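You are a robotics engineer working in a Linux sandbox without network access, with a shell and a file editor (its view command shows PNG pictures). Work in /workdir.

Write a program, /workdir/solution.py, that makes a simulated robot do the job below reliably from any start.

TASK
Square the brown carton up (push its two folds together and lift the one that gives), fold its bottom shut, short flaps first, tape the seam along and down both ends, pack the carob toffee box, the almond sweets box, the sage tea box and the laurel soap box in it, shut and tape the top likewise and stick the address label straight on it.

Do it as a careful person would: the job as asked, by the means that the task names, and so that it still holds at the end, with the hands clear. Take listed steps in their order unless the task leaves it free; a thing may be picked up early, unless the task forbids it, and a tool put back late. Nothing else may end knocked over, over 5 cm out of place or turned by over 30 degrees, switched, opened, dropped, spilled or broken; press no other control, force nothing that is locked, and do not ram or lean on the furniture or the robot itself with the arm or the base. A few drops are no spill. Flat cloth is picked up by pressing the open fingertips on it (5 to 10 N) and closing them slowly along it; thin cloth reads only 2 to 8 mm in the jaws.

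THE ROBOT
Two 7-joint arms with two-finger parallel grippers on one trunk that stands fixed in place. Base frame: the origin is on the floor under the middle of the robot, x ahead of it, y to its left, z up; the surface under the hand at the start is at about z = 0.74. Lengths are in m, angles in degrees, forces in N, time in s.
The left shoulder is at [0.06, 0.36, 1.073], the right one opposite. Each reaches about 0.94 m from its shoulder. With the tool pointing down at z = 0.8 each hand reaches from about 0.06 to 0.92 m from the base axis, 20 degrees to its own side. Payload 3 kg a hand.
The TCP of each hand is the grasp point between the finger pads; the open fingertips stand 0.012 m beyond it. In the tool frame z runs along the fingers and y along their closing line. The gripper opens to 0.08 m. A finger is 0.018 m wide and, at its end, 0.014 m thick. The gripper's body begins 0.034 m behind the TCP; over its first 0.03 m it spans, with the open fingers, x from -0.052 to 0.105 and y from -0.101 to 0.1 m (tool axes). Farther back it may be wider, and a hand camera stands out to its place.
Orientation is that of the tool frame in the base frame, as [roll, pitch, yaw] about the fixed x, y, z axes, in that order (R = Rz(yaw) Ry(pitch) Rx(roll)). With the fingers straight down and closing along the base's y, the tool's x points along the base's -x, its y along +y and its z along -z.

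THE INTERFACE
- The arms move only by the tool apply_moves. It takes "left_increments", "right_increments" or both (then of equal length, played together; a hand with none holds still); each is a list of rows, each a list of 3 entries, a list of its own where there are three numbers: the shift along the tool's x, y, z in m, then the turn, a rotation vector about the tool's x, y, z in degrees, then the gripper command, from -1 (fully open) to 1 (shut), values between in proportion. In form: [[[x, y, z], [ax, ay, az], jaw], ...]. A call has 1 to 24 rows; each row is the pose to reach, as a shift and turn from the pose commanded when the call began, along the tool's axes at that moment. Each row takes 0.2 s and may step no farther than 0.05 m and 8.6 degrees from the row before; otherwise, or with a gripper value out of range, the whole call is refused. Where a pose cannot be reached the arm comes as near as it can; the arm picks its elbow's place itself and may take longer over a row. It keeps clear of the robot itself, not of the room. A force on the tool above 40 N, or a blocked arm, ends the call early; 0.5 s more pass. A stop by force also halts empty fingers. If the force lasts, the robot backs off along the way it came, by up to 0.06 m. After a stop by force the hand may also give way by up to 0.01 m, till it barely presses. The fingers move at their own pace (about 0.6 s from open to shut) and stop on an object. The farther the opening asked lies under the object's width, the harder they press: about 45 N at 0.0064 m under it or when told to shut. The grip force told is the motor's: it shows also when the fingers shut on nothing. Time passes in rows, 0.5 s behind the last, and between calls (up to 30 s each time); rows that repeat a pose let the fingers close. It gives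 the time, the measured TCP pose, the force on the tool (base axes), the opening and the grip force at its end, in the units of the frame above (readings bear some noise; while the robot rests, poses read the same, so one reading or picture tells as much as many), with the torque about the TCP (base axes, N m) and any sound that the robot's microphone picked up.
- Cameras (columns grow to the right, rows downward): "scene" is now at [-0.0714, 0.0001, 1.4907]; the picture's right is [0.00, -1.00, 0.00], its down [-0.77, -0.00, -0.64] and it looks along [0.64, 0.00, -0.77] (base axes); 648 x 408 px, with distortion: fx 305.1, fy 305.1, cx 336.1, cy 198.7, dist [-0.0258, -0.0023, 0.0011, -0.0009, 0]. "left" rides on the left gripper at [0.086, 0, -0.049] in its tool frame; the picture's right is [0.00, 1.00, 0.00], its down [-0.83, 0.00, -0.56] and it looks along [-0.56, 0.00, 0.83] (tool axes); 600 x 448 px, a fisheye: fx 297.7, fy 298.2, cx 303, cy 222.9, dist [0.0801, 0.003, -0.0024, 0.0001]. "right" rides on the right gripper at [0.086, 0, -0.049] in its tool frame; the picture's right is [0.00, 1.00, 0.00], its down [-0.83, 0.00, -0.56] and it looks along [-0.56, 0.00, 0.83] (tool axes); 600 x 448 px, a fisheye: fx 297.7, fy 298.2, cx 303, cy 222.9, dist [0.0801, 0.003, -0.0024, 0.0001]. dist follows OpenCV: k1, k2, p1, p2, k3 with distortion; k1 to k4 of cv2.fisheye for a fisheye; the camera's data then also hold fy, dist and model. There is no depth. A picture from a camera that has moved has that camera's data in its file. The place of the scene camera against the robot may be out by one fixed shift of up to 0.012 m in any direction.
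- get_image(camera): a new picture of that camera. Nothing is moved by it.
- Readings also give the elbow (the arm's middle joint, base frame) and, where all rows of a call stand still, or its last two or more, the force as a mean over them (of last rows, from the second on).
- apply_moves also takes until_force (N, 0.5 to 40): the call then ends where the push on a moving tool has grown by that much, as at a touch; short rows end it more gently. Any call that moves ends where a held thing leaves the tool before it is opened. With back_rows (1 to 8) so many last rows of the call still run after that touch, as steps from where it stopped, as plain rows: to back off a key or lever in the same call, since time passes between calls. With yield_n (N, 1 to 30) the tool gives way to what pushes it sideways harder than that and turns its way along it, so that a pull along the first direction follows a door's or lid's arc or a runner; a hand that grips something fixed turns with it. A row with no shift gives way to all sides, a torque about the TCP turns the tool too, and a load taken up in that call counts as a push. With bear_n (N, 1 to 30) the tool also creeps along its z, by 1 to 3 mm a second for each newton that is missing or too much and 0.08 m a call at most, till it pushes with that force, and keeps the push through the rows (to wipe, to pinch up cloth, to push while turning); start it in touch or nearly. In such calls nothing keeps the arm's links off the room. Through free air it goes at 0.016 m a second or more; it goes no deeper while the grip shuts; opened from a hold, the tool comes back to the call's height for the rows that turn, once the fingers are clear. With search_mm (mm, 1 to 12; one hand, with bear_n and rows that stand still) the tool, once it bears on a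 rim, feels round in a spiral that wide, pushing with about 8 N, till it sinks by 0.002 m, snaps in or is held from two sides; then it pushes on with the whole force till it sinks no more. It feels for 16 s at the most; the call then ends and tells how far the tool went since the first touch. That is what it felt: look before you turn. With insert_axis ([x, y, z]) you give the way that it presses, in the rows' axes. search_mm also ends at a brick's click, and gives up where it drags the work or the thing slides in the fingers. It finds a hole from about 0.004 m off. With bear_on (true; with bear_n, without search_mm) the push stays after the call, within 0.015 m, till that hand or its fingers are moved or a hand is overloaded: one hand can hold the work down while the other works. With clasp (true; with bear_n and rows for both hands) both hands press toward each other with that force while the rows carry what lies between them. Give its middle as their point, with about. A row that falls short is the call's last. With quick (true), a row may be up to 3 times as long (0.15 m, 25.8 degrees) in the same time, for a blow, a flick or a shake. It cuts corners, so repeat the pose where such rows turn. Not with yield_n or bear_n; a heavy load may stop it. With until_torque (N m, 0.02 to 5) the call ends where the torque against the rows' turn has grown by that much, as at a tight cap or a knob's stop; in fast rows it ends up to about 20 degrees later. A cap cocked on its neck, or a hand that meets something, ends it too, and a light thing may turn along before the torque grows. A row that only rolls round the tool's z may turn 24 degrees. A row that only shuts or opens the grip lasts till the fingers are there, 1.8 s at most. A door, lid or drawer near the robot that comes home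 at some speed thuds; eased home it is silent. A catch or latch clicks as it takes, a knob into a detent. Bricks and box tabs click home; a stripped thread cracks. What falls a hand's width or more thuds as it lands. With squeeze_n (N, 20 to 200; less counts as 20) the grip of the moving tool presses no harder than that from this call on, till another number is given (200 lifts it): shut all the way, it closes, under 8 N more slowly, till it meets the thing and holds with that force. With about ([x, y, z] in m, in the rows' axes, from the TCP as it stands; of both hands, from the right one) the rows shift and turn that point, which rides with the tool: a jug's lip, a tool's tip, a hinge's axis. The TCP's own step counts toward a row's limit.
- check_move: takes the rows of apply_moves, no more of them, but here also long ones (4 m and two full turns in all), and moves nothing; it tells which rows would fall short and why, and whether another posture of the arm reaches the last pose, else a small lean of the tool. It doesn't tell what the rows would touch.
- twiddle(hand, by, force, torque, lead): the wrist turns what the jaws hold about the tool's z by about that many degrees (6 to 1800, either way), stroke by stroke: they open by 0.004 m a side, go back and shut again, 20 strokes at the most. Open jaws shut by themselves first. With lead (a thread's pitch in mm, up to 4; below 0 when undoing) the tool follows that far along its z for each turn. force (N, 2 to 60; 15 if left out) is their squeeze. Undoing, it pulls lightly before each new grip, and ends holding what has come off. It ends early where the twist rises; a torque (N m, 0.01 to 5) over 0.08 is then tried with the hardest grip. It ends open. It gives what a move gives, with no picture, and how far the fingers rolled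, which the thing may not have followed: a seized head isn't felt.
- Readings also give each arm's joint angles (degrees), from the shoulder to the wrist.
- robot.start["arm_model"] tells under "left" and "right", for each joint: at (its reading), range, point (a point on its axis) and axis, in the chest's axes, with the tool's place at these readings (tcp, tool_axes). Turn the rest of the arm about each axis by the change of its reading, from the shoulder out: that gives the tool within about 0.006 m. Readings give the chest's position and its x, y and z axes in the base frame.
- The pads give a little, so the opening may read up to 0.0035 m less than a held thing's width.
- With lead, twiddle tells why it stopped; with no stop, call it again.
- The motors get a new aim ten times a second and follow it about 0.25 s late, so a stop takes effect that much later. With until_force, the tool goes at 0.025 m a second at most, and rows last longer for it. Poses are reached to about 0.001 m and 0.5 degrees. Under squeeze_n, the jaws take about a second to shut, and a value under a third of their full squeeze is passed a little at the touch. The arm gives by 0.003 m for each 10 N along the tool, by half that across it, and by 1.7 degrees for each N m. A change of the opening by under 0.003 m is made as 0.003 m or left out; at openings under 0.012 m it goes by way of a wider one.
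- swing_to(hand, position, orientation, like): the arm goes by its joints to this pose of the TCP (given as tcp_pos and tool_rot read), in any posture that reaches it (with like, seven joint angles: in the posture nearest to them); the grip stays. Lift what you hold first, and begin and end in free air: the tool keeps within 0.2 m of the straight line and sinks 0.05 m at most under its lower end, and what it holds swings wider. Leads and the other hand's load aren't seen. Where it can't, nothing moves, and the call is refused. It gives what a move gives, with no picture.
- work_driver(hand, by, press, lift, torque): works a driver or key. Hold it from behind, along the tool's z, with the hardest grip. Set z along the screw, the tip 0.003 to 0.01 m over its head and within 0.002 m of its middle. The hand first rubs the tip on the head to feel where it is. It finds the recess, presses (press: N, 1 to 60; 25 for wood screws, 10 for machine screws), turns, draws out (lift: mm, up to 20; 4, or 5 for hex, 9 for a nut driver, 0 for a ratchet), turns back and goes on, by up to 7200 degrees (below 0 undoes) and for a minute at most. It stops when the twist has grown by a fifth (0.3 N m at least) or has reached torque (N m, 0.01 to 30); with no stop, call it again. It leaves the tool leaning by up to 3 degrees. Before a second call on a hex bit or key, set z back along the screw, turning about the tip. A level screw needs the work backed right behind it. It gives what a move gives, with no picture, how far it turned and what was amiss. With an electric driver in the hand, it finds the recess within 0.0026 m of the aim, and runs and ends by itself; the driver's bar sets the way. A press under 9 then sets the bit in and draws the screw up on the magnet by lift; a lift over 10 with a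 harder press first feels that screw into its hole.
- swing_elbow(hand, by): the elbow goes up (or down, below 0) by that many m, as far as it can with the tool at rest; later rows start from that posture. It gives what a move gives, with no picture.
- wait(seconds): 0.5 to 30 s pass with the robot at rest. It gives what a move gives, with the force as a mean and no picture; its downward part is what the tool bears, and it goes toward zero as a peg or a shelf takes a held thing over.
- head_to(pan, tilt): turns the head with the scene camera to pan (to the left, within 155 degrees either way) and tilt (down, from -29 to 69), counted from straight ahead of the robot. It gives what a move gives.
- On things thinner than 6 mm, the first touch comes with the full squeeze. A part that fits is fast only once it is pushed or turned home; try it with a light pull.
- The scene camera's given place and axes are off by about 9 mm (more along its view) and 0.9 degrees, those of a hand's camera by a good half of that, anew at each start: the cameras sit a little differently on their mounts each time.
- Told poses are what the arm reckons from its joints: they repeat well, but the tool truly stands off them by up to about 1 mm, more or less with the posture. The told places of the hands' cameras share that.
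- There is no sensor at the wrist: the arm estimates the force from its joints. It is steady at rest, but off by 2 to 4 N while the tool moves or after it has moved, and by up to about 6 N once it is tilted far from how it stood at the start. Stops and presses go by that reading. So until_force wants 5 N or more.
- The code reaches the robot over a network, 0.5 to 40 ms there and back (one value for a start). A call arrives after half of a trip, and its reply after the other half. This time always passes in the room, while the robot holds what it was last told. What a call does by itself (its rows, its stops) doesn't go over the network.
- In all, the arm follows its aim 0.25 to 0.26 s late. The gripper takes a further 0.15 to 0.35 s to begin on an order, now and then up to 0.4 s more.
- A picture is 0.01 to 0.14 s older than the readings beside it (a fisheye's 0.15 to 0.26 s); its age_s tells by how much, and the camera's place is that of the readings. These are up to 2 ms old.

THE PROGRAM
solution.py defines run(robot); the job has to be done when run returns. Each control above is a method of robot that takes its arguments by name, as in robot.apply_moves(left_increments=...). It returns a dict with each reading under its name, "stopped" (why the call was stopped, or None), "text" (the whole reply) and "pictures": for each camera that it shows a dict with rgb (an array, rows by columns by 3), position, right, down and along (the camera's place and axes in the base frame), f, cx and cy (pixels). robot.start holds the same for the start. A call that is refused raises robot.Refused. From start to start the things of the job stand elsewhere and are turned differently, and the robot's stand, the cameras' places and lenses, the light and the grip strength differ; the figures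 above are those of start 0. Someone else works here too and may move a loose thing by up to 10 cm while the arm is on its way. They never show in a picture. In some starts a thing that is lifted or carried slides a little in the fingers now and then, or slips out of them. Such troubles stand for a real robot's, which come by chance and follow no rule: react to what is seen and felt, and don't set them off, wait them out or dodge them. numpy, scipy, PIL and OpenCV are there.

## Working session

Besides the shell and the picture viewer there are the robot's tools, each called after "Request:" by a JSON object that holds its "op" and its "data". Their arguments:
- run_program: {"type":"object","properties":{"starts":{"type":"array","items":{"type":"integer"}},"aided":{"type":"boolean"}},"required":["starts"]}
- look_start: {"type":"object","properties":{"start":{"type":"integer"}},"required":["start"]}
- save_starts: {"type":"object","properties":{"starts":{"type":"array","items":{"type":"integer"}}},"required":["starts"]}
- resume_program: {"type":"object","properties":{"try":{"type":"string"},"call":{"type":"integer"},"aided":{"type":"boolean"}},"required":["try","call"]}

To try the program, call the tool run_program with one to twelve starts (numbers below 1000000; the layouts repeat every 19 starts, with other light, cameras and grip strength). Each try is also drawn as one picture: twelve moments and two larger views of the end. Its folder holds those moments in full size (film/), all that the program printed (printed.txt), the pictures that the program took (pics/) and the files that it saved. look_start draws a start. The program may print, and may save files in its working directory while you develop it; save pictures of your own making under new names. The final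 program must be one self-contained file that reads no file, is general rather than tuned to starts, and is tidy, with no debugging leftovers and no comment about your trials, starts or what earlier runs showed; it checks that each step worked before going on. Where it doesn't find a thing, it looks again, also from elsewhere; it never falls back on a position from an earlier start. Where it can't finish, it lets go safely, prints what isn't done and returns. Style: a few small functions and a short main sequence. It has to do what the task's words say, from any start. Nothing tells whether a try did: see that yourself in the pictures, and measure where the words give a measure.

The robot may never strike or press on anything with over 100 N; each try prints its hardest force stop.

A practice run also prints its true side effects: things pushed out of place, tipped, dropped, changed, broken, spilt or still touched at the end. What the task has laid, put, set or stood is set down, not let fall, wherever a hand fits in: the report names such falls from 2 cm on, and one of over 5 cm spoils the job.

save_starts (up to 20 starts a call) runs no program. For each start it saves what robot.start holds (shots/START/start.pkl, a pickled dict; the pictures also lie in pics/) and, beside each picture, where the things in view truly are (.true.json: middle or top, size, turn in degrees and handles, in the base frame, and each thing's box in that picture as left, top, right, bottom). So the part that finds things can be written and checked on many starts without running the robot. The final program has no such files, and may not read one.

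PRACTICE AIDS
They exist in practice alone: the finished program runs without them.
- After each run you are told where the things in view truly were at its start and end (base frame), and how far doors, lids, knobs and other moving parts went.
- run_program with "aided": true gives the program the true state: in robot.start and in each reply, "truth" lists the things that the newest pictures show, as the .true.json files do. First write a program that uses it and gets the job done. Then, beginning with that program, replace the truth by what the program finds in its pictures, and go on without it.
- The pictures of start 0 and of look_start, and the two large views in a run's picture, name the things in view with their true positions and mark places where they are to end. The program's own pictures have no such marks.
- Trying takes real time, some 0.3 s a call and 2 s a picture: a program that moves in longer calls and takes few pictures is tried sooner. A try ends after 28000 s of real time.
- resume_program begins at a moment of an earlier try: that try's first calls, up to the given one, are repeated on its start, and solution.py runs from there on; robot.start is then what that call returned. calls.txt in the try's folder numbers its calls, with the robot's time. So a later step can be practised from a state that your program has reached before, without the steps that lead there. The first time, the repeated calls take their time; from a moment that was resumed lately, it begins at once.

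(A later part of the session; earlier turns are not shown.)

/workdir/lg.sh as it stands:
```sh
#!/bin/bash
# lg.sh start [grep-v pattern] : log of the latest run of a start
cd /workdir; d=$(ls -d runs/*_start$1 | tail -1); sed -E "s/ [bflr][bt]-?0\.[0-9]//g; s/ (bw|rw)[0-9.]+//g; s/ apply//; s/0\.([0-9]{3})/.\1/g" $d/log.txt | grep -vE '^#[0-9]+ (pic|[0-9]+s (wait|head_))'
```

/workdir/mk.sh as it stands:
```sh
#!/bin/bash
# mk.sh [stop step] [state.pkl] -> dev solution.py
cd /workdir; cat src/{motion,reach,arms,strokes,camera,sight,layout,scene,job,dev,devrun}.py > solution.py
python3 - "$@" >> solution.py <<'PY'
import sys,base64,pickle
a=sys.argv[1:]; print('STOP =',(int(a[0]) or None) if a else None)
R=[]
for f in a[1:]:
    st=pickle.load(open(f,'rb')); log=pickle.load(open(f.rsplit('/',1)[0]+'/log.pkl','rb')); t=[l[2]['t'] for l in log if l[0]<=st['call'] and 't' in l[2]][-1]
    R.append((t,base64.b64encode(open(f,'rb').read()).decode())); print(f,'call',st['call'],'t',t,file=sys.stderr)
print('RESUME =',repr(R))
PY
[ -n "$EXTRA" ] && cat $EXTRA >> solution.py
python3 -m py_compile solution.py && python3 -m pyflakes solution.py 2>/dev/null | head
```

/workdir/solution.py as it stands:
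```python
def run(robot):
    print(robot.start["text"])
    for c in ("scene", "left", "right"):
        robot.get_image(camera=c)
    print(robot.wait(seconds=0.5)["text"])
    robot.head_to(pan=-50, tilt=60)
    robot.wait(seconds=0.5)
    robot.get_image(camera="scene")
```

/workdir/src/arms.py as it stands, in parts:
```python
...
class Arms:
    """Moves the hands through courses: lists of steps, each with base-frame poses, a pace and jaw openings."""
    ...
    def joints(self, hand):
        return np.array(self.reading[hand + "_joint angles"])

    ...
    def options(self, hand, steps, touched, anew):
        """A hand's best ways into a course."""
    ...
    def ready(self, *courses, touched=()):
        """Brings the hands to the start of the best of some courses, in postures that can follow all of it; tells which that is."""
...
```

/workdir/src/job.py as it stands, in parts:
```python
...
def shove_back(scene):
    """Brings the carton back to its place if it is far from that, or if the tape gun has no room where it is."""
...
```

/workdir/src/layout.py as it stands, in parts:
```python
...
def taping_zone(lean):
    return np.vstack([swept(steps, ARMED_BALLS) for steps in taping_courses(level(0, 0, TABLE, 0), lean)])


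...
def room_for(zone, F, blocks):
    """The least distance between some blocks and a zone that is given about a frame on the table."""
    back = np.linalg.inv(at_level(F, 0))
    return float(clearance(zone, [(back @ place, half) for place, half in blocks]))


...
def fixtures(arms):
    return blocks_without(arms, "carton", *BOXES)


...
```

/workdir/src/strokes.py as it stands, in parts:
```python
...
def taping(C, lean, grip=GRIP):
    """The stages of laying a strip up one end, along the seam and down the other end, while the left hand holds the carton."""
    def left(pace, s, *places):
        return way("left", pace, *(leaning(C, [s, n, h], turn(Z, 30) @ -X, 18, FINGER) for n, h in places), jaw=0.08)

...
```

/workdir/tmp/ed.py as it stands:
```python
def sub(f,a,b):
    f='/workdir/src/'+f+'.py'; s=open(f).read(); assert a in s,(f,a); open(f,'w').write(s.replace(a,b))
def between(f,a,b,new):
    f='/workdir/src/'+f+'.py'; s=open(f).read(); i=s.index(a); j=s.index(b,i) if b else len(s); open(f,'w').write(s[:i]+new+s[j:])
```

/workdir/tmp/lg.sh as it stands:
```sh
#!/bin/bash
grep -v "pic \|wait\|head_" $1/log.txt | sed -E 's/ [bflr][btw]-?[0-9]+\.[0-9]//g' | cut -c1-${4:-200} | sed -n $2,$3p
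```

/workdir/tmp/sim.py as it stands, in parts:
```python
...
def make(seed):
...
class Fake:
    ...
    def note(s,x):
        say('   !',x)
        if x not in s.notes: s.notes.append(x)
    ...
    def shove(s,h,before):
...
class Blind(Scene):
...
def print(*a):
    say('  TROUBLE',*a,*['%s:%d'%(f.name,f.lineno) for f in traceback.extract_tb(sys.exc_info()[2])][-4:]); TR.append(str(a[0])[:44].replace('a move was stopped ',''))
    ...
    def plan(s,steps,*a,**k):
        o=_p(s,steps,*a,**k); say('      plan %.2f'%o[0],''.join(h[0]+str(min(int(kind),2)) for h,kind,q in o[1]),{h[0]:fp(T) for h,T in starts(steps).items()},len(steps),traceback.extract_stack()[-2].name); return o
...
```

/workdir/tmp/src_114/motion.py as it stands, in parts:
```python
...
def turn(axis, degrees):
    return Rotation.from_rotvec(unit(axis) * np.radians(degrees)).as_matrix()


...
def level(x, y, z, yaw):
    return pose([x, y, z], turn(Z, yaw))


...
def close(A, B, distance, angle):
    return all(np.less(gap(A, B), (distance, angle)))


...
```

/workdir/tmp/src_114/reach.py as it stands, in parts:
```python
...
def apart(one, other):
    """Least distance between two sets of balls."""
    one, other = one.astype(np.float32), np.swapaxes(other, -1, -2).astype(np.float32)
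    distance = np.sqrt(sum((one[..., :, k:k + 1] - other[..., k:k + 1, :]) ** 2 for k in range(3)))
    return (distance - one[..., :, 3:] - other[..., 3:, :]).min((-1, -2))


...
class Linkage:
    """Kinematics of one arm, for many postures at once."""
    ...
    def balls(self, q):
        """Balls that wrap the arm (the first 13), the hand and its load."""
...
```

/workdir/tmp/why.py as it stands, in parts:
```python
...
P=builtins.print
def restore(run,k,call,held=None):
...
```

```bash
cd /workdir && export OMP_NUM_THREADS=1; python3 - <<'EOF'
exec(open('tmp/ed.py').read())
between('job','def shove_back(scene):','def square_up','''def shove_back(scene):
    """Brings the carton back to its place if it is far from that, or if the tape gun has no room where it is."""
    zone, fixed = taping_zone(scene.lean), fixtures(scene.arms) + [scene.arms.links["right"].column]
    for _ in range(3):
        if close(scene.carton, scene.bench, *((0.025, 8) if room_for(zone, scene.carton, fixed) > 0.004 else (0.01, 2.5))):
            return
        shove(scene, scene.bench)


''')
EOF
diff -r src tmp/src_114 | grep -c '^[<>]'; (NOISE=1 timeout 570 python3 tmp/sim.py f 14,33,52,71,90,109,128,147 0 > tmp/n1.txt 2>&1 &  NOISE=1 timeout 570 python3 tmp/sim.py f 38 47 > tmp/n2.txt 2>&1; wait); cat tmp/n1.txt tmp/n2.txt | cut -c1-220; ./mk.sh 0 runs/115_start109/state16.pkl
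```

```text
55
14 ok t838 cpu51 n1 k7 s0  
33 ok t896 cpu57 n2 k9 s0 {'(slip)': 3} 
52 FAIL ready_boxes t313 cpu131 n1 k9 s0 {'(slip)': 1, 'the arms find no way to their next place': 7} 
71 ok t863 cpu85 n1 k5 s0 {'the hands do not get to the carton': 1} 
90 ok t802 cpu48 n2 k6 s0 {'the arms find no way to their next place': 1, '(slip)': 2} 
109 ok t870 cpu54 n1 k6 s0 {'the arms find no way to their next place': 1} 
128 ok t766 cpu47 n1 k5 s0  
147 ok t857 cpu52 n4 k5 s1 {'(slip)': 1} ['LAND on almon']
38 ok t750 cpu41 n0 k5 s0  
39 ok t804 cpu55 n1 k7 s0 {'(slip)': 3} 
40 ok t784 cpu49 n0 k6 s0  
41 ok t748 cpu44 n1 k5 s1  
42 ok t840 cpu47 n2 k7 s0  ['HIT arms in fold_long_flaps']
43 ok t758 cpu41 n1 k5 s0  
44 ok t778 cpu50 n0 k7 s0 {'(slip)': 2} 
45 ok t807 cpu49 n1 k7 s0 {'(slip)': 2} 
46 ok t717 cpu43 n0 k5 s0  
47 ok t810 cpu45 n1 k6 s0  runs/115_start109/state16.pkl call 543 t 883.4
```

```bash
cd /workdir && grep -n " 88[2-9]\.[0-9] s" runs/115_start109/calls.txt; export OMP_NUM_THREADS=1; (DEEP=1 NOISE=1 python3 tmp/sim.py f 90,109 0 v > tmp/n1.txt 2>&1 &  DEEP=1 NOISE=1 python3 tmp/sim.py f 52,71 0 v > tmp/n2.txt 2>&1; wait); for f in n1 n2; do grep -h -B13 "TROUBLE the" tmp/$f.txt | head -30 | cut -c1-160; done; grep -v "plan\|withdraw\|enter" tmp/n2.txt | head -24 | cut -c1-260
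```

```text
539:539 882.4 s apply_moves
540:540 883.4 s wait
541:541 883.5 s get_image
542:542 883.5 s get_image
543:543 883.6 s get_image
544:544 888.9 s apply_moves
545:545 889.9 s wait
   someone moves sage tea box (0.601,0.020,-7) (0.651,0.008,-24)
      plan -2.43 l2r0 {'l': '(0.646,0.001,66)'} 6 ready
      plan -1.09 r2l0 {'r': '(0.646,0.001,66)'} 6 ready
      withdraw (0.480,0.510,83)[  13  -22  -30  128   -7   73 -111] (0.480,-0.510,83)[  1 -16 -30 125  21  80  65]
      plan -1.04 l2r0 {'l': '(0.646,0.001,66)'} 6 ready
      plan -1.04 r2l0 {'r': '(0.646,0.001,66)'} 6 ready
      withdraw (0.500,0.410,180)[  5 -21 -10 128  -4  73  -3] (0.500,-0.410,180)[ -1 -21  -5 128  -2  73  -5]
      plan -0.99 l2r0 {'l': '(0.646,0.001,66)'} 6 ready
      plan -0.99 r2l0 {'r': '(0.646,0.001,66)'} 6 ready
      withdraw (0.520,0.310,180)[  9 -18  -2 119  -1  79   7] (0.520,-0.310,180)[  2 -18   4 119   1  79   5]
      plan -0.94 l2r0 {'l': '(0.646,0.001,66)'} 6 ready
      plan -0.94 r2l0 {'r': '(0.646,0.001,66)'} 6 ready
      withdraw (0.540,0.210,180)[ 12 -10   5 102   1  87  17] (0.540,-0.210,180)[  6 -10  10 102   2  88  16]
  TROUBLE the arms find no way to their next place nudge_box:65 at_thing:153 approach:142 ready:126
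--
      plan -2.13 r2l0 {'r': '(0.515,0.262,-172)'} 9 easy
      plan -2.03 r2l0 {'r': '(0.515,0.262,8)'} 9 easy
      plan 3.32 l1r0 {'l': '(0.515,0.262,-172)'} 9 ready
      enter left 1 True [ 74 -30 -53 126 -24  75  40] [ 127  -17 -119  143  -28   32   40]
   someone moves sage tea box (0.516,0.262,-172) (0.559,0.222,-163)
      plan -0.35 l1r0 {'l': '(0.559,0.224,-163)'} 9 ready
      withdraw (0.480,0.510,-172)[ 122   25 -146  130   14   72  -24] (0.480,-0.510,-37)[-109   59  116  119  -43  100 -123]
      plan -0.30 l2r0 {'l': '(0.559,0.224,-163)'} 9 ready
      withdraw (0.500,0.410,180)[  5 -21 -10 128  -4  73  -3] (0.500,-0.410,180)[ -1 -21  -5 128  -2  73  -5]
      plan -0.25 l2r0 {'l': '(0.559,0.224,-163)'} 9 ready
      withdraw (0.520,0.310,180)[  9 -18  -2 119  -1  79   7] (0.520,-0.310,180)[  3 -18   3 119   1  79   5]
      plan -0.20 l2r0 {'l': '(0.559,0.224,-163)'} 9 ready
      withdraw (0.540,0.210,180)[ 13 -10   4 102   1  87  17] (0.540,-0.210,180)[  7 -10   9 102   2  88  16]
  TROUBLE the arms find no way to their next place take_box:116 at_thing:153 approach:142 ready:126
      plan -0.22 l2r0 {'l': '(0.629,0.000,165)'} 6 easy
      plan -0.77 l2r0 {'l': '(0.629,0.000,-15)'} 6 ready
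      plan -0.22 l2r0 {'l': '(0.629,0.000,165)'} 6 ready
      withdraw (0.480,0.510,90)[   6  -21  -25  129   -4   72 -106] (0.480,-0.510,-90)[  -8  -20  -12  129    1   72 -109]
      plan -0.72 l2r0 {'l': '(0.629,0.000,-15)'} 6 ready
      plan -0.17 l2r0 {'l': '(0.629,0.000,165)'} 6 ready
      withdraw (0.500,0.410,180)[  5 -21 -10 128  -4  73  -3] (0.500,-0.410,180)[ -1 -21  -5 128  -2  73  -5]
      plan -0.67 l2r0 {'l': '(0.629,0.000,-15)'} 6 ready
      plan -0.12 l2r0 {'l': '(0.629,0.000,165)'} 6 ready
      withdraw (0.520,0.310,180)[  9 -18  -3 119  -1  79   7] (0.520,-0.310,180)[  4 -18   1 119   0  79   6]
      plan -0.62 l2r0 {'l': '(0.629,0.000,-15)'} 6 ready
      plan -0.07 l2r0 {'l': '(0.629,0.000,165)'} 6 ready
      withdraw (0.540,0.210,180)[ 13 -10   4 102   1  87  17] (0.540,-0.210,180)[  6 -10  10 102   2  88  16]
  TROUBLE the arms find no way to their next place take_box:116 at_thing:153 approach:142 ready:126
--
      plan -0.22 l2r0 {'l': '(0.629,0.000,165)'} 6 easy
      plan -0.77 l2r0 {'l': '(0.629,0.000,-15)'} 6 ready
      plan -0.22 l2r0 {'l': '(0.629,0.000,165)'} 6 ready
      withdraw (0.480,0.510,180)[  2 -21 -17 112  -6  88 -14] (0.480,-0.510,180)[ -4 -20 -13 112  -4  88 -16]
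      plan -0.72 l2r0 {'l': '(0.629,0.000,-15)'} 6 ready
      plan -0.17 l2r0 {'l': '(0.629,0.000,165)'} 6 ready
      withdraw (0.500,0.410,180)[  6 -20 -10 109  -3  91  -3] (0.500,-0.410,180)[  0 -20  -5 109  -2  91  -5]
      plan -0.67 l2r0 {'l': '(0.629,0.000,-15)'} 6 ready
      plan -0.12 l2r0 {'l': '(0.629,0.000,165)'} 6 ready
      withdraw (0.520,0.310,180)[ 11 -15  -4 101  -1  94   7] (0.520,-0.310,180)[  3 -15   3 101   1  94   6]
      plan -0.62 l2r0 {'l': '(0.629,0.000,-15)'} 6 ready
      plan -0.07 l2r0 {'l': '(0.629,0.000,165)'} 6 ready
      withdraw (0.540,0.210,180)[15 -7  2 90  0 97 17] (0.540,-0.210,180)[ 7 -7 10 90  1 97 16]
  TROUBLE the arms find no way to their next place take_box:116 at_thing:153 approach:142 ready:126
--
{'leaflet': '(0.649,-0.196,-10)', 'label': '(0.575,0.148,-29)', 'tape gun': '(0.505,-0.605,10)', 'carob toffee box': '(0.432,0.266,-63)', 'almond sweets box': '(0.629,-0.000,-15)', 'sage tea box': '(0.388,0.060,82)', 'laurel soap box': '(0.413,0.170,156)'} (0.
STEP look_around 
STEP choose_places 
STEP lay_out (0.420,-0.100,-126)
  > take_box sage tea box (0.388,0.061,82) (0.540,0.340,180)
   someone moves sage tea box (0.388,0.060,82) (0.433,0.067,87)
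   slip sage tea box (0.541,0.343,-168)
  TROUBLE a move was stopped (slip) park_box:133 put_on_table:25 set_down:12 play:71
  > nudge_box laurel soap box (0.412,0.170,156) (2, 0.03, 180, 0)
  > take_box laurel soap box (0.440,0.160,159) (0.680,0.320,180)
STEP ready_boxes (0.420,-0.100,-126)
  > take_box almond sweets box (0.629,0.000,-15) (0.760,0.200,180)
  TROUBLE the arms find no way to their next place take_box:116 at_thing:153 approach:142 ready:126
  > take_box almond sweets box (0.629,0.000,-15) (0.760,0.200,180)
  TROUBLE the arms find no way to their next place take_box:116 at_thing:153 approach:142 ready:126
  > take_box almond sweets box (0.629,0.000,-15) (0.760,0.200,180)
  TROUBLE the arms find no way to their next place take_box:116 at_thing:153 approach:142 ready:126
  > take_box almond sweets box (0.629,0.000,-15) (0.760,0.200,180)
  TROUBLE the arms find no way to their next place take_box:116 at_thing:153 approach:142 ready:126
  > take_box almond sweets box (0.629,0.000,-15) (0.760,0.200,180)
  TROUBLE the arms find no way to their next place take_box:116 at_thing:153 approach:142 ready:126
  > take_box almond sweets box (0.629,0.000,-15) (0.760,0.200,180)
  TROUBLE the arms find no way to their next place take_box:116 at_thing:153 approach:142 ready:126
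  > take_box almond sweets box (0.629,0.000,-15) (0.760,0.200,180)
```

Request:
{"op": "resume_program", "data": {"try": "115_start109", "call": 543, "aided": true}}

```text
start 109: the program ran to its end; ended at 1251 s after 232 calls; force stops 0; side effects: none; picture: runs/117_start109/film.png
truly, at the start (base frame, m): brown carton middle [0.35, -0.18, 0.742], turned -91.0 degrees; carob toffee box middle [0.302, -0.003, 0.756], turned 175.0 degrees; brown carton inside top [0.31, -0.179, 0.818], turned -91.0 degrees; almond sweets box middle [0.3, 0.11, 0.758], turned 141.0 degrees; sage tea box middle [0.419, -0.008, 0.76], turned -133.0 degrees; laurel soap box middle [0.436, 0.149, 0.755], turned -95.0 degrees; address label middle [0.547, 0.091, 0.815], turned -108.0 degrees; brown carton back top flap middle [0.433, -0.33, 0.751], turned to 0.0 degrees (shut 90.0, open 0.0); brown carton back wall middle [0.349, -0.329, 0.751], turned to 178.0 degrees (shut 90.0, open 0.0); label feeder middle [0.571, 0.083, 0.777], turned -108.0 degrees; brown carton front top flap middle [0.434, -0.18, 0.742], turned to 0.0 degrees (shut 90.0, open 0.0); brown carton back bottom flap middle [0.265, -0.329, 0.751], turned to 0.0 degrees (shut 90.0, open 0.0); brown carton left top flap middle [0.43, -0.155, 0.748], turned to 0.0 degrees (shut 90.0, open 0.0); brown carton left wall middle [0.35, -0.154, 0.748], turned to 2.0 degrees (shut 90.0, open 0.0); leaflet middle [0.674, -0.242, 0.873], turned -102.0 degrees; brown carton front bottom flap middle [0.266, -0.179, 0.742], turned to 0.0 degrees (shut 90.0, open 0.0)
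truly, at the end (base frame, m): brown carton middle [0.277, -0.064, 0.787], turned 72.0 degrees; address label middle [0.387, -0.092, 0.835], turned 162.0 degrees; red tape gun middle [0.48, -0.645, 0.769], turned 12.0 degrees
truly, parts that move: brown carton back top flap turns from 90 (shut) to 0 (open) degrees: 0 at the start, -70.4 to 90.3 on the way, 90.3 at the end; brown carton back wall turns from 90 (shut) to 0 (open) degrees: 178 at the start, 46.5 to 178 on the way, 92.5 at the end; brown carton front top flap turns from 90 (shut) to 0 (open) degrees: 0 at the start, -65.5 to 90.3 on the way, 90.2 at the end; brown carton back bottom flap turns from 90 (shut) to 0 (open) degrees: 0 at the start, -45.2 to 90.3 on the way, 90 at the end; brown carton left top flap turns from 90 (shut) to 0 (open) degrees: 0 at the start, 0 to 92.1 on the way, 89.9 at the end; brown carton left wall turns from 90 (shut) to 0 (open) degrees: 2 at the start, 2 to 133.5 on the way, 87.5 at the end; brown carton front bottom flap turns from 90 (shut) to 0 (open) degrees: 0 at the start, -44.8 to 90.3 on the way, 90 at the end; brown carton left bottom flap turns from 90 (shut) to 0 (open) degrees: 0 at the start, 0 to 108.7 on the way, 89.7 at the end
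DONE ['a move was stopped (fell short)']
```

```bash
cd /workdir && r=$(ls -d runs/117*); tmp/lg.sh $r 1 400 170 | grep -v "push\|^#[0-9]* [0-9]*s apply R\[0\.[0-9]* -\?0\.[0-9]* 1\.0" | cut -c1-150 | head -130
```

```text
STEP 16 tape call 2 t 875.7
#3 880s apply R[0.520 -0.653 0.942] F[2.1 0.8 0.3] w60
  ready 0 / 1 3.48 r0l0 0s
  note tape g (0.480,-0.646,14) err[1 -1] 1.9
#6 884s apply R[0.450 -0.672 0.863] F[0.4 -0.3 0.2] w60
#7 885s apply R[0.450 -0.671 0.824] F[1.6 1.7 0.3] w60
#8 887s apply R[0.451 -0.671 0.773] F[1.3 1.0 0.7] w60
#9 890s apply R[0.465 -0.667 0.773] F[-1.0 -0.2 0.5] w30
#10 891s apply R[0.465 -0.667 0.773] F[-0.4 0.7 -0.9] w22
  grip [29 34 41] true [-26 17 7] ry6
#12 893s apply R[0.464 -0.668 0.813] F[1.3 0.3 -4.8] w22
#13 896s apply R[0.464 -0.667 0.970] F[-0.5 1.1 -4.8] w22
  grip [28 32 40] true [-27 17 6] ry7
#15 902s apply L[0.344 0.118 1.137] F[-0.4 -1.0 -1.6] w80
#16 908s apply L[0.462 0.455 1.135] F[1.1 -0.8 -1.3] w80 
#17 909s apply L[0.482 0.510 1.135] F[-0.1 -0.5 0.5] w80 
#18 914s apply R[0.475 -0.554 1.203] F[1.0 -0.6 -3.2] w22 
#19 915s apply R[0.479 -0.511 1.203] F[2.0 -0.7 -4.3] w22 
  WITHDRAW ['3.51 r0l0', '-0.13 r2l0'] []
#20 918s apply L[0.502 0.410 1.155] F[0.6 0.2 0.6] w80 
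#21 920s swing L[0.500 0.410 1.157] F[-0.6 0.1 -0.6] w80 
#22 922s apply R[0.498 -0.411 1.224] F[0.3 -1.9 -5.6] w22 
  REFUSED it found no way there; nothing moved
  WITHDRAW ['3.51 r0l0', '-0.13 r2l0', '-0.86 l2r2'] []
#23 925s apply R[0.518 -0.311 1.264] F[0.2 0.6 -5.0] w22 
#24 927s apply L[0.519 0.310 1.198] F[-0.2 0.0 -1.0] w80 
  WITHDRAW ['3.51 r0l0', '-0.13 r2l0', '-0.86 l2r2', '-0.35 l1r2'] []
#25 933s apply L[0.390 0.014 1.045] F[-0.6 0.1 0.0] w80
#26 936s apply L[0.326 -0.135 0.969] F[-0.6 0.7 -1.8] w80
#27 937s apply R[0.518 -0.311 1.263] F[0.1 0.3 -5.8] w22
  REFUSED it found no way there; nothing moved
#28 939s swing R[0.545 -0.091 1.080] F[0.3 0.3 -4.4] w22
#29 941s swing R[0.427 0.091 1.202] F[-0.9 1.7 -1.5] w22
  enter right True dq [-2 -1  3  0 -2 -1  0] [ 51  30 -29  81  79 132  60]
  ready 0 / 1 2.73 l0r2 3s
  grip [28 32 39] true [-26 17 6] ry7
  look top (0.351,-0.083,-108) [93 41 88 45 87] sh0.99 err[3 1] yaw-0.2 tilt90 bb90 bt47 fb90 ft40 lb90 lt88 lw88 rt89 0s
  NOT POISED ['-0.65 r0l0']
#35 948s apply R[0.427 0.090 1.203] F[-1.9 1.7 -3.6] w22
#36 951s swing R[0.409 0.084 1.203] F[-1.5 1.6 -3.2] w22
  enter right True dq [ 1 -2 -2  0  2  1 -1] [-17  48  71  87  35 102  77]
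#38 956s apply L[0.325 -0.134 1.138] F[0.9 1.5 -1.0] w80
#39 958s swing L[0.324 -0.147 1.137] F[0.1 1.0 0.9] w80
#40 960s apply L[0.325 -0.148 0.967] F[0.5 -0.5 -0.6] w80
  enter left True dq [0 0 0 0 0 0 0] [ -5 -15  62 121  25  51 -33]
  ready 0 / 1 2.42 r2l2 1s
  grip [28 33 39] true [-26 18 6] ry7
  look top (0.351,-0.083,-108) [93 41 88 45 87] sh1.00 err[4 1] yaw-0.2 tilt90 bb90 bt47 fb90 ft40 lb90 lt88 lw88 rb90 rt89 0s
#45 964s apply L[0.324 -0.147 0.869] F[-0.3 0.4 4.9] w80
#46 966s apply L[0.327 -0.149 0.849] F[-2.7 4.9 20.0] w79
#47 969s apply R[0.407 0.080 0.955] F[-0.8 1.4 -2.8] w22
#48 970s apply R[0.404 0.071 0.955] F[-0.4 2.4 -2.6] w22
#49 971s apply R[0.404 0.068 0.955] F[-0.6 1.8 -3.5] w22
#50 972s apply R[0.403 0.066 0.956] F[-0.4 1.1 -3.3] w22
#51 972s apply R[0.402 0.064 0.956] F[-1.2 0.7 -2.9] w22
#52 973s apply R[0.401 0.063 0.956] F[-1.3 1.2 -4.3] w22
#53 974s apply R[0.401 0.061 0.955] F[-1.3 1.2 -2.5] w22
#54 974s apply R[0.400 0.059 0.956] F[-0.7 1.8 -2.7] w22
#55 975s apply R[0.399 0.057 0.955] F[-0.7 3.0 -5.1] w22
#56 976s apply R[0.399 0.056 0.955] F[-0.5 3.3 -3.9] w22
#57 977s apply R[0.399 0.054 0.956] F[-0.5 6.8 -4.4] w22 heard: rip
#58 977s apply R[0.398 0.053 0.956] F[0.1 7.5 -3.6] w22
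#59 978s apply R[0.398 0.051 0.956] F[-0.4 8.6 -3.2] w22
#60 979s apply R[0.396 0.049 0.956] F[1.5 7.4 -3.2] w22
#61 981s apply R[0.397 0.049 0.975] F[0.8 6.6 -4.0] w22 heard: snap, rip
#62 982s apply R[0.398 0.048 0.992] F[0.2 6.1 -5.0] w22 heard: rip
#63 983s apply R[0.397 0.049 0.996] F[0.2 5.1 -4.2] w22
  FAILED a move was stopped (fell short) insist:1622 tape:1979 lay:1917 feel:1895 play:318 ['2.86 l0r0'] [0.99, 1.0]
a move was stopped (fell short)
#82 1002s apply L[0.326 -0.139 0.949] F[0.7 1.4 0.7] w80
#85 1007s apply R[0.390 0.030 1.203] F[0.1 1.4 -3.0] w22
#86 1011s swing R[0.453 -0.668 1.203] F[-0.7 -0.3 -5.2] w22
#87 1015s apply R[0.455 -0.667 0.970] F[-0.3 -0.5 -4.7] w22
  enter right True dq [ 5  2 -4  0 -2  0  2] [-92 -20  45 115  20  78 -65]
  ready 0 / 1 2.94 r2l0 0s
#89 1019s apply R[0.454 -0.669 0.812] F[1.6 -0.5 -4.8] w22
#90 1022s apply R[0.454 -0.669 0.773] F[-0.2 0.6 -1.2] w22
#91 1023s apply R[0.455 -0.669 0.772] F[-0.3 2.1 -0.2] w50
#92 1024s apply R[0.454 -0.668 0.822] F[0.5 0.6 -1.2] w50
#93 1026s apply R[0.454 -0.668 0.900] F[0.5 -0.4 -0.9] w50
  note tape g (0.479,-0.646,13) err[-0 1] 0.3
#96 1032s apply L[0.480 0.511 1.136] F[0.9 -0.8 -0.8] w80 
#97 1035s apply R[0.480 -0.510 1.137] F[0.0 -1.0 1.2] w50 
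  WITHDRAW [] [0.99, 1.0]
  LET GO done
#98 1037s apply R[0.518 -0.655 0.944] F[0.1 0.9 -0.3] w60 
  ready 0 / 1 3.56 r0l0 0s
  note tape g (0.479,-0.647,14) err[0 -0] 1.3
#101 1040s apply R[0.450 -0.672 0.863] F[0.2 -0.5 -2.6] w60 
#102 1041s apply R[0.450 -0.672 0.823] F[0.6 -0.4 -0.5] w60 
#103 1044s apply R[0.450 -0.672 0.773] F[-0.9 0.5 1.0] w60 
#104 1046s apply R[0.464 -0.668 0.773] F[-2.6 -1.2 0.8] w30 
#105 1046s apply R[0.465 -0.668 0.773] F[-1.9 -0.4 0.4] w22 
  grip [30 35 42] true [-26 15 7] ry6
#107 1048s apply R[0.464 -0.668 0.812] F[0.5 0.4 -4.7] w22 
#108 1052s apply R[0.463 -0.669 0.970] F[-1.5 0.4 -4.5] w22 
  grip [30 34 42] true [-26 17 8] ry7
#110 1058s apply L[0.400 0.175 1.049] F[2.1 0.4 -0.6] w80
#111 1063s apply L[0.322 -0.146 0.967] F[0.5 0.2 -0.4] w80
#112 1068s apply R[0.464 -0.669 1.203] F[0.7 0.2 -5.8] w22
#113 1073s swing R[0.408 0.085 1.203] F[-1.9 1.2 -2.8] w22
  enter right True dq [0 0 0 0 0 0 0] [ 27  26   5  84  65 124  61]
  ready 0 / 1 2.72 l0r2 1s
  grip [29 34 41] true [-25 18 7] ry7
  look top (0.351,-0.083,-108) [93 26 88 43 87] sh0.99 err[3 0] yaw0.0 tilt90 bb90 bt90 fb90 ft90 lb90 lt90 lw88 rb90 rt90 0s
#119 1078s apply L[0.324 -0.146 0.867] F[0.3 2.1 0.0] w80
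#120 1080s apply L[0.328 -0.148 0.849] F[-1.4 5.7 15.0] w80
#121 1083s apply R[0.407 0.080 0.955] F[-0.2 0.7 -2.1] w22
#122 1084s apply R[0.404 0.071 0.955] F[-1.1 1.9 -3.4] w22
#123 1085s apply R[0.403 0.069 0.956] F[-1.0 2.9 -4.2] w22
#124 1086s apply R[0.402 0.067 0.955] F[-1.6 2.6 -3.4] w22
#125 1086s apply R[0.402 0.065 0.955] F[-1.6 1.5 -2.8] w22
#126 1087s apply R[0.402 0.063 0.955] F[-1.6 3.1 -3.3] w22
#127 1088s apply R[0.401 0.061 0.955] F[-1.8 1.3 -4.0] w22
#128 1089s apply R[0.400 0.059 0.955] F[-1.1 2.3 -3.9] w22
#129 1090s apply R[0.399 0.058 0.955] F[0.7 2.0 -4.7] w22
#130 1090s apply R[0.399 0.056 0.955] F[0.8 4.6 -4.9] w22
#131 1091s apply R[0.398 0.055 0.956] F[0.4 5.4 -3.2] w22
#132 1092s apply R[0.398 0.053 0.956] F[1.0 7.4 -3.9] w22 heard: rip, snap, rip
#133 1092s apply R[0.398 0.052 0.956] F[-0.5 8.5 -2.8] w22
#134 1093s apply R[0.396 0.050 0.956] F[0.9 9.1 -2.7] w22
#135 1094s apply R[0.396 0.048 0.956] F[0.4 8.2 -4.3] w22
#136 1096s apply R[0.396 0.048 0.975] F[-0.2 8.4 -5.8] w22 heard: snap, rip
#137 1097s apply R[0.396 0.047 0.992] F[0.5 7.4 -4.1] w22 heard: rip
#138 1098s apply R[0.396 0.048 0.996] F[1.1 5.9 -3.6] w22
#139 1099s apply R[0.396 0.048 0.999] F[0.0 6.5 -3.5] w22
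#152 1113s apply L[0.140 -0.093 0.898] F[2.5 0.2 -0.5] w80 the left wrist leant on something, up to 18 N heard: rip
#154 1122s apply L[0.323 -0.015 0.898] F[-0.9 -1.1 0.6] w80
#155 1124s apply L[0.369 -0.031 0.858] F[0.8 1.1 0.3] w80
#156 1125s apply L[0.370 -0.031 0.849] F[-2.6 3.4 13.2] w80
```

```bash
cd /workdir && grep "leant" runs/08[5-9]*/log.txt runs/09*/log.txt runs/1*/log.txt | sed -E 's/ [bflr][btw]-?[0-9]+\.[0-9]//g' | cut -c6-170; echo; grep "^#\(7[2-9]\|8[0-4]\|15[0-4]\) " runs/117_start109/log.txt | sed -E 's/ [bflr][btw]-?[0-9]+\.[0-9]//g' | cut -c1-250; python3 - <<'EOF'
import pickle,numpy as np
for n,name,o in pickle.load(open('/workdir/runs/117_start109/log.pkl','rb')):
    if n in (22,46,47,63,70,75,77,78,79,80,81,151,152,153,154): print(n,np.round(o['left_joint angles']).astype(int),np.round(o['right_joint angles']).astype(int),o['left_elbow'],o['right_elbow'])
EOF
awk '/STEP .* stick_label/,/END/' runs/117_start109/log.txt | grep "R\[.* 0.8[45][0-9]\]" | sed -E 's/ [bflr][btw]-?[0-9]+\.[0-9]//g' | cut -c1-200
```

```text
117_start109/log.txt:#67 987s apply R[0.393 0.033 1.021] F[4.7 13.8 -3.1] w22 the left wrist leant on something, up to 12 N
117_start109/log.txt:#68 988s apply R[0.393 0.033 1.021] F[6.0 13.0 -0.5] w22 the left wrist leant on something, up to 12 N
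117_start109/log.txt:#69 989s apply R[0.394 0.032 1.019] F[7.6 9.3 1.5] w22 the left wrist leant on something, up to 14 N
117_start109/log.txt:#70 989s apply R[0.394 0.032 1.019] F[7.9 9.3 1.7] w22 the left wrist leant on something, up to 11 N
117_start109/log.txt:#71 990s apply R[0.394 0.032 1.019] F[7.8 9.3 1.7] w22 the left wrist leant on something, up to 11 N
117_start109/log.txt:#72 991s apply R[0.394 0.032 1.019] F[7.8 9.2 1.7] w22 the left wrist leant on something, up to 11 N
117_start109/log.txt:#73 992s apply R[0.394 0.032 1.019] F[7.8 9.1 1.6] w22 the left wrist leant on something, up to 11 N
117_start109/log.txt:#74 992s apply R[0.394 0.032 1.019] F[7.7 9.4 1.6] w22 the left wrist leant on something, up to 11 N
117_start109/log.txt:#75 993s apply R[0.394 0.032 1.019] F[7.8 9.2 1.6] w22 the left wrist leant on something, up to 11 N
117_start109/log.txt:#76 994s apply R[0.394 0.032 1.019] F[7.6 9.1 1.6] w22 the left wrist leant on something, up to 11 N
117_start109/log.txt:#77 994s apply R[0.394 0.032 1.019] F[7.8 9.1 1.6] w22 the left wrist leant on something, up to 11 N
117_start109/log.txt:#78 995s apply R[0.394 0.032 1.019] F[7.8 9.1 1.7] w22 the left wrist leant on something, up to 11 N
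117_start109/log.txt:#79 996s apply R[0.394 0.032 1.019] F[7.7 9.3 1.4] w22 the left wrist leant on something, up to 11 N
117_start109/log.txt:#80 997s apply R[0.394 0.032 1.019] F[7.7 9.3 1.6] w22 the left wrist leant on something, up to 11 N
117_start109/log.txt:#81 1000s apply R[0.391 0.030 1.098] F[-1.1 0.6 -5.2] w22 the left wrist leant on something, up to 22 N heard: snap
117_start109/log.txt:#151 1110s apply R[0.392 0.019 1.015] F[12.5 11.9 3.2] w22 right hand out of reach, approached as far as the arm can: row 3 (row 3: the arm woul
117_start109/log.txt:#152 1113s apply L[0.140 -0.093 0.898] F[2.5 0.2 -0.5] w80 the left wrist leant on something, up to 18 N heard: rip

#72 991s apply R[0.394 0.032 1.019] F[7.8 9.2 1.7] w22 the left wrist leant on something, up to 11 N
#73 992s apply R[0.394 0.032 1.019] F[7.8 9.1 1.6] w22 the left wrist leant on something, up to 11 N
#74 992s apply R[0.394 0.032 1.019] F[7.7 9.4 1.6] w22 the left wrist leant on something, up to 11 N
#75 993s apply R[0.394 0.032 1.019] F[7.8 9.2 1.6] w22 the left wrist leant on something, up to 11 N
#76 994s apply R[0.394 0.032 1.019] F[7.6 9.1 1.6] w22 the left wrist leant on something, up to 11 N
#77 994s apply R[0.394 0.032 1.019] F[7.8 9.1 1.6] w22 the left wrist leant on something, up to 11 N
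#78 995s apply R[0.394 0.032 1.019] F[7.8 9.1 1.7] w22 the left wrist leant on something, up to 11 N
#79 996s apply R[0.394 0.032 1.019] F[7.7 9.3 1.4] w22 the left wrist leant on something, up to 11 N
#80 997s apply R[0.394 0.032 1.019] F[7.7 9.3 1.6] w22 the left wrist leant on something, up to 11 N
#81 1000s apply R[0.391 0.030 1.098] F[-1.1 0.6 -5.2] w22 the left wrist leant on something, up to 22 N heard: snap
#82 1002s apply L[0.326 -0.139 0.949] F[0.7 1.4 0.7] w80
#83 1004s apply R[0.391 0.030 1.097] F[-1.4 1.6 -3.3] w22
#84 1005s wait L[0.326 -0.139 0.950] F[0.0 1.1 0.9] w80 R[0.391 0.030 1.097] F[-1.5 1.7 -3.2] w22
#150 1108s apply R[0.390 0.029 1.015] F[-1.4 1.2 3.8] w22
#151 1110s apply R[0.392 0.019 1.015] F[12.5 11.9 3.2] w22 right hand out of reach, approached as far as the arm can: row 3 (row 3: the arm would meet the other arm; short by 0.004 m and 0. the left wrist leant on something, up to 22 N
#152 1113s apply L[0.140 -0.093 0.898] F[2.5 0.2 -0.5] w80 the left wrist leant on something, up to 18 N heard: rip
#153 1118s apply R[0.328 -0.158 1.018] F[-0.8 2.3 6.7] w22 heard: rip, rip, rip
#154 1122s apply L[0.323 -0.015 0.898] F[-0.9 -1.1 0.6] w80
22 [ -9 -21   2 128   1  73  -7] [  97   50 -130  120   41   93  -55] [0.024, 0.351, 1.397] [0.097, -0.148, 1.3189]
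46 [ 23  28  33 131 -38  11  10] [-14  51  64  92  31  99  67] [0.233, 0.236, 1.3209] [0.338, -0.3532, 1.2442]
47 [ 23  28  33 131 -38  11  10] [-9 60 55 94 24 92 58] [0.233, 0.236, 1.3209] [0.3651, -0.342, 1.1882]
63 [ 24  28  33 131 -38  11  10] [-17  54  59 101  26  93  56] [0.2329, 0.236, 1.3203] [0.3501, -0.3731, 1.2228]
70 [ 24  28  33 131 -38  11  10] [-20  50  61 104  28  95  58] [0.2329, 0.236, 1.3203] [0.3371, -0.3851, 1.244]
75 [ 24  28  33 131 -38  11  10] [-20  50  61 104  28  95  58] [0.2329, 0.236, 1.3203] [0.3371, -0.3851, 1.244]
77 [ 24  28  33 131 -38  11  10] [-20  50  61 104  28  95  58] [0.2329, 0.236, 1.3203] [0.3371, -0.3851, 1.244]
78 [ 24  28  33 131 -38  11  10] [-20  50  61 104  28  95  58] [0.2329, 0.236, 1.3203] [0.3371, -0.3851, 1.244]
79 [ 24  28  33 131 -38  11  10] [-20  50  61 104  28  95  58] [0.2329, 0.236, 1.3203] [0.3371, -0.3851, 1.244]
80 [ 24  28  33 131 -38  11  10] [-20  50  61 104  28  95  58] [0.2329, 0.236, 1.3203] [0.3371, -0.3851, 1.244]
81 [ 23  28  33 131 -38  11  10] [-24  44  66 103  33 100  63] [0.2329, 0.236, 1.3203] [0.3138, -0.3911, 1.276]
151 [ 27  26  30 132 -31  10   4] [ 26  30   2 103  53 115  36] [0.223, 0.229, 1.3241] [0.2641, -0.257, 1.3062]
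152 [ 26   1  52 156  -7   6   8] [ 26  30   2 103  52 115  37] [0.08, 0.277, 1.3881] [0.263, -0.2561, 1.3069]
153 [ 26   1  52 156  -7   6   8] [ 17  12  -4 128  37 118  12] [0.08, 0.277, 1.3881] [0.204, -0.3219, 1.3641]
154 [ 37   0  21 154  33  11 -51] [ 17  12  -4 128  37 118  12] [0.1052, 0.2888, 1.388] [0.204, -0.3219, 1.3641]
#207 1218s apply R[0.371 -0.127 0.852] F[-0.3 -0.4 0.5] w30
#208 1220s apply R[0.372 -0.126 0.849] F[-2.5 0.4 10.0] w30
#213 1229s apply R[0.384 -0.089 0.852] F[0.6 -1.3 0.9] w30
#214 1230s apply R[0.384 -0.089 0.849] F[-2.1 -2.1 10.7] w30
#217 1234s apply R[0.397 -0.051 0.852] F[-0.9 -0.4 0.7] w30
#218 1236s apply R[0.396 -0.050 0.849] F[-3.3 -1.4 8.1] w30
```

View /workdir/runs/117_start109/film.png

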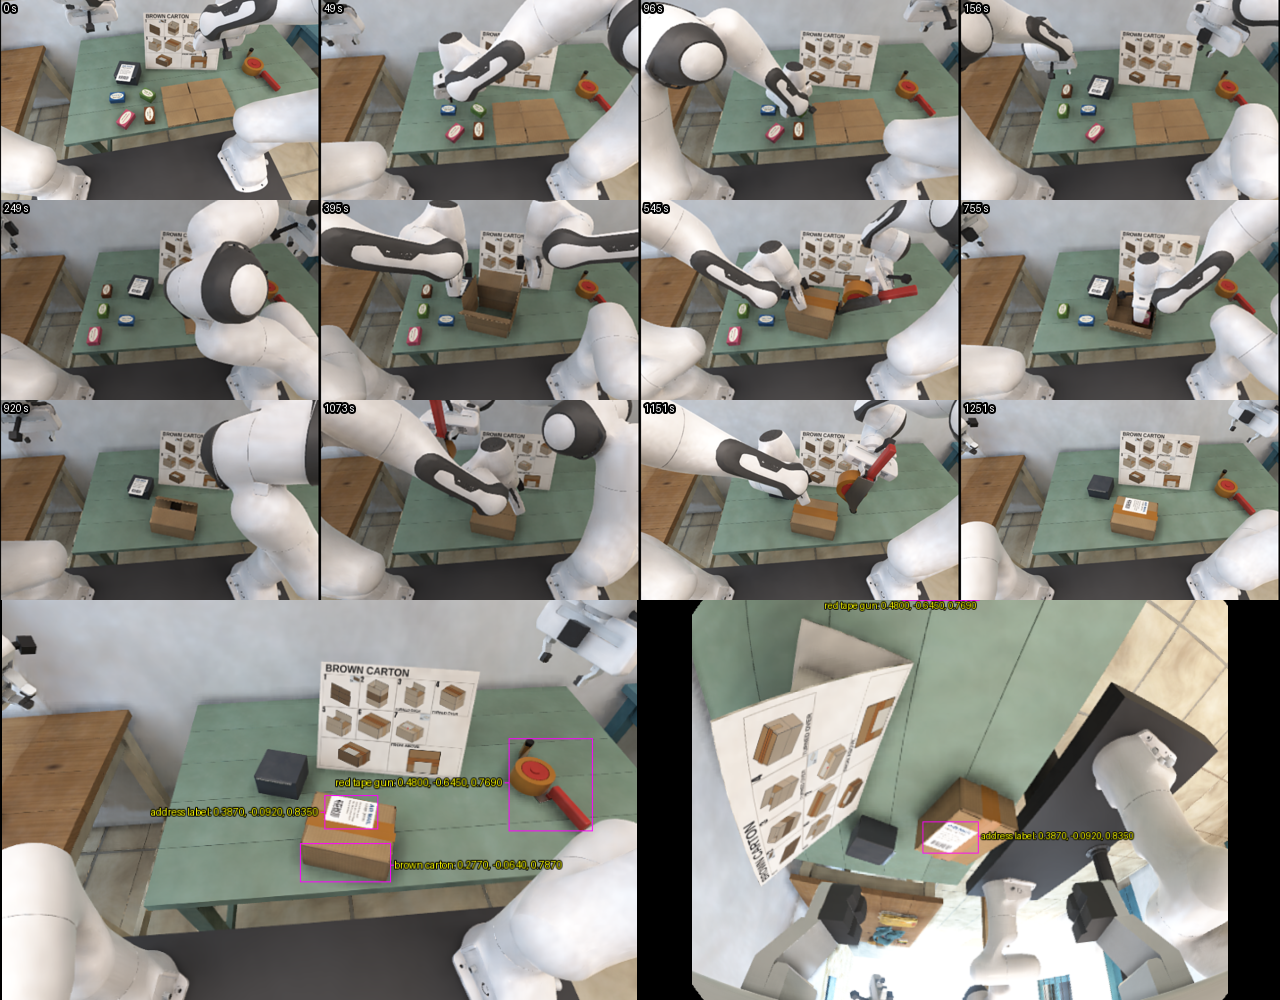

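```bash
cd /workdir && export OMP_NUM_THREADS=1; cat > tmp/tilt.py <<'EOF'
import sys,glob,re
exec(open('/workdir/tmp/why.py').read().split("if __name__=='__main__':\n  for")[0])
def pair(arms):
    a,b=(arms.links[h].balls(arms.joints(h)) for h in HANDS); d=np.linalg.norm(a[:,None,:3]-b[None,:,:3],axis=2)-a[:,None,3]-b[None,:,3]; return '%.3f'%d.min(),np.unravel_index(d.argmin(),d.shape)
for call in (47,63,66,70,81,140,149,150,151):
    scene,arms,R=restore('runs/117_start109',16,call,True); P(call,*pair(arms))
# least model clearance in the real tapings so far
out=[]
for f in sorted(glob.glob('runs/08[157]*/log.txt')+glob.glob('runs/115*/log.txt')):
    s=open(f).read(); log=pickle.load(open(f[:-3]+'pkl','rb'))
    for k,c0,c1 in re.findall(r'STEP (\d+) tape call (\d+).*?STEP \d+ \w+ call (\d+)',s,re.S):
        st=pickle.load(open(f[:-7]+'state%02d.pkl'%int(k),'rb')); L={h:Linkage(st['first'],h) for h in HANDS}; L['right'].load=ARMED_BALLS
        os_=[o for n,_,o in log if int(c0)+20<n<int(c1) and 'left_joint angles' in o]
        d=apart(*(L[h].balls(np.array([o[h+'_joint angles'] for o in os_])) for h in HANDS)); out.append('%s:%.0f@%.0f%%'%(f[14:-8],1000*d.min(),100*d.argmin()/len(d)))
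P(*out)
EOF
python3 tmp/tilt.py
```

```text
47 0.037 (np.int64(7), np.int64(25))
63 0.004 (np.int64(7), np.int64(22))
66 0.001 (np.int64(7), np.int64(22))
70 -0.005 (np.int64(7), np.int64(22))
81 -0.012 (np.int64(7), np.int64(29))
140 0.008 (np.int64(7), np.int64(22))
149 -0.001 (np.int64(7), np.int64(22))
150 -0.001 (np.int64(7), np.int64(22))
151 0.001 (np.int64(7), np.int64(22))
14:13@57% 14:20@57% 19:16@60% 19:14@57% 21:17@59% 21:17@52% 23:18@57% 23:18@57% 24:20@56% 24:20@85% 26:16@57% 26:16@56% 29:19@57% 29:23@57% 3:18@59% 3:19@55% 31:16@7% 31:19@60% 32:7@59% 36:18@63% 36:17@56% 8:19@56% 8:19@58% 38:21@57% 38:17@22% 40:19@56% 40:15@54% 42:19@58% 43:16@60% 43:18@54% 44:18@39% 45:20@54% 45:21@57% 46:15@60% 46:17@56% 47:17@57% 47:20@55% 48:19@55% 48:15@56% 49:18@55% 49:18@22% 50:18@59% 50:17@55% 51:19@76% 51:18@56% 52:18@58% 52:12@57% 53:16@60% 53:16@58% 54:19@55% 55:22@55% 55:15@22% 56:15@62% 56:19@58% 57:19@63% 57:19@54% 58:19@58% 58:18@55% 59:18@56% 59:19@55% 60:18@58% 60:17@30% 109:10@56%
```

```bash
cd /workdir && export OMP_NUM_THREADS=1; python3 - <<'EOF'
exec(open('tmp/ed.py').read())
sub('strokes','''turn(Z, 30) @ -X, 18, FINGER) for n, h in places), jaw=0.08)''','''turn(Z, 30) @ -X, TILT if s > 0 else 18, FINGER) for n, h in places), jaw=0.08)''')
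EOF
cat > tmp/tilt2.py <<'EOF'
import sys; A=sys.argv[1:]; sys.argv=sys.argv[:1]
exec(open('/workdir/tmp/sim.py').read().split("if __name__=='__main__'")[0]); P=builtins.print
for lay,b in [(14,(.35,-.083,-108)),(14,(.36,-.1,-115)),(5,(.42,-.18,-132)),(9,(.44,-.1,-131)),(17,(.44,-.28,-137)),(15,(.46,-.29,-143)),(6,(.49,-.24,-149)),(10,(.5,-.18,-148))][int(A[0])::2]:
    TR=[]; W,rng=make(lay); R=Fake(W,rng,0,0); R.scene=type('S',(),dict(step='',shape=lying,busy=False))
    arms=Arms(R); arms.keep_in_touch=lambda:None; scene=R.scene=Blind(arms); scene.shape=lying; arms.ready(HOME)
    for n in ('label','leaflet'): scene.note(n,W['places'][n])
    arms.links['right'].load=ARMED_BALLS; C=level(b[0],b[1],TOP_RIM,b[2]); out=''
    for TILT in (18,12,8,4):
        steps=sum(taping(C,56).values(),[]); left,right=(arms.options(h,steps,['carton'],True) for h in HANDS)
        i,j=((o['marks']>-.1)&(o['costs']<.4) for o in (left,right))
        d=apart(left['tracks'][i][:,None],right['tracks'][j][None])
        early=d[...,:16].min(-1); out+=' | %d: w%.2f L%.2f early %.0f/%.0f/%.0f all %.0f'%(TILT,arms.plan(steps,['carton'])[0],np.median(left['marks'][i]),*(1000*np.percentile(early,[10,50,100])),1000*np.median(d.min(-1)))
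    P(lay,b,out,flush=True)
EOF
(python3 tmp/tilt2.py 0 & python3 tmp/tilt2.py 1; wait)
```

```text
14 (0.36, -0.1, -115)  | 18: w3.06 L0.09 early -36/19/20 all 17 | 12: w3.03 L0.12 early -56/-1/23 all -1 | 8: w3.00 L0.11 early -65/-4/26 all -4 | 4: w2.82 L0.11 early -67/-14/29 all -14
14 (0.35, -0.083, -108)  | 18: w2.77 L0.04 early -51/-16/14 all -16 | 12: w2.77 L-0.01 early -68/-20/23 all -20 | 8: w2.57 L0.03 early -73/-32/26 all -32 | 4: w2.60 L0.06 early -70/-33/8 all -33
9 (0.44, -0.1, -131)  | 18: w3.54 L0.74 early -0/20/20 all 17 | 12: w3.54 L0.79 early -25/22/23 all 17 | 8: w3.51 L0.83 early -30/13/26 all 11 | 4: w3.30 L0.82 early -42/2/29 all 2
5 (0.42, -0.18, -132)  | 18: w3.55 L0.99 early -6/20/20 all 17 | 12: w3.48 L0.99 early -29/19/23 all 17 | 8: w3.27 L0.99 early -42/9/26 all 9 | 4: w3.19 L0.98 early -52/-6/29 all -6
15 (0.46, -0.29, -143)  | 18: w3.55 L0.99 early -42/15/20 all 15 | 12: w3.28 L0.98 early -57/5/23 all 5 | 8: w3.24 L0.98 early -66/-9/26 all -9 | 4: w3.10 L0.96 early -69/-24/29 all -24
17 (0.44, -0.28, -137)  | 18: w3.53 L0.99 early -42/12/20 all 12 | 12: w3.31 L0.99 early -57/-4/23 all -4 | 8: w3.26 L0.99 early -61/-18/26 all -18 | 4: w3.16 L0.98 early -59/-30/29 all -30
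10 (0.5, -0.18, -148)  | 18: w3.57 L0.99 early 8/20/20 all 17 | 12: w3.57 L0.99 early -5/23/23 all 16 | 8: w3.57 L0.99 early -13/26/26 all 10 | 4: w3.54 L0.99 early -29/18/29 all 8
6 (0.49, -0.24, -149)  | 18: w3.57 L0.99 early -0/20/20 all 17 | 12: w3.56 L0.99 early -22/23/23 all 17 | 8: w3.53 L0.99 early -38/21/26 all 17 | 4: w3.31 L0.99 early -54/11/29 all 11
```

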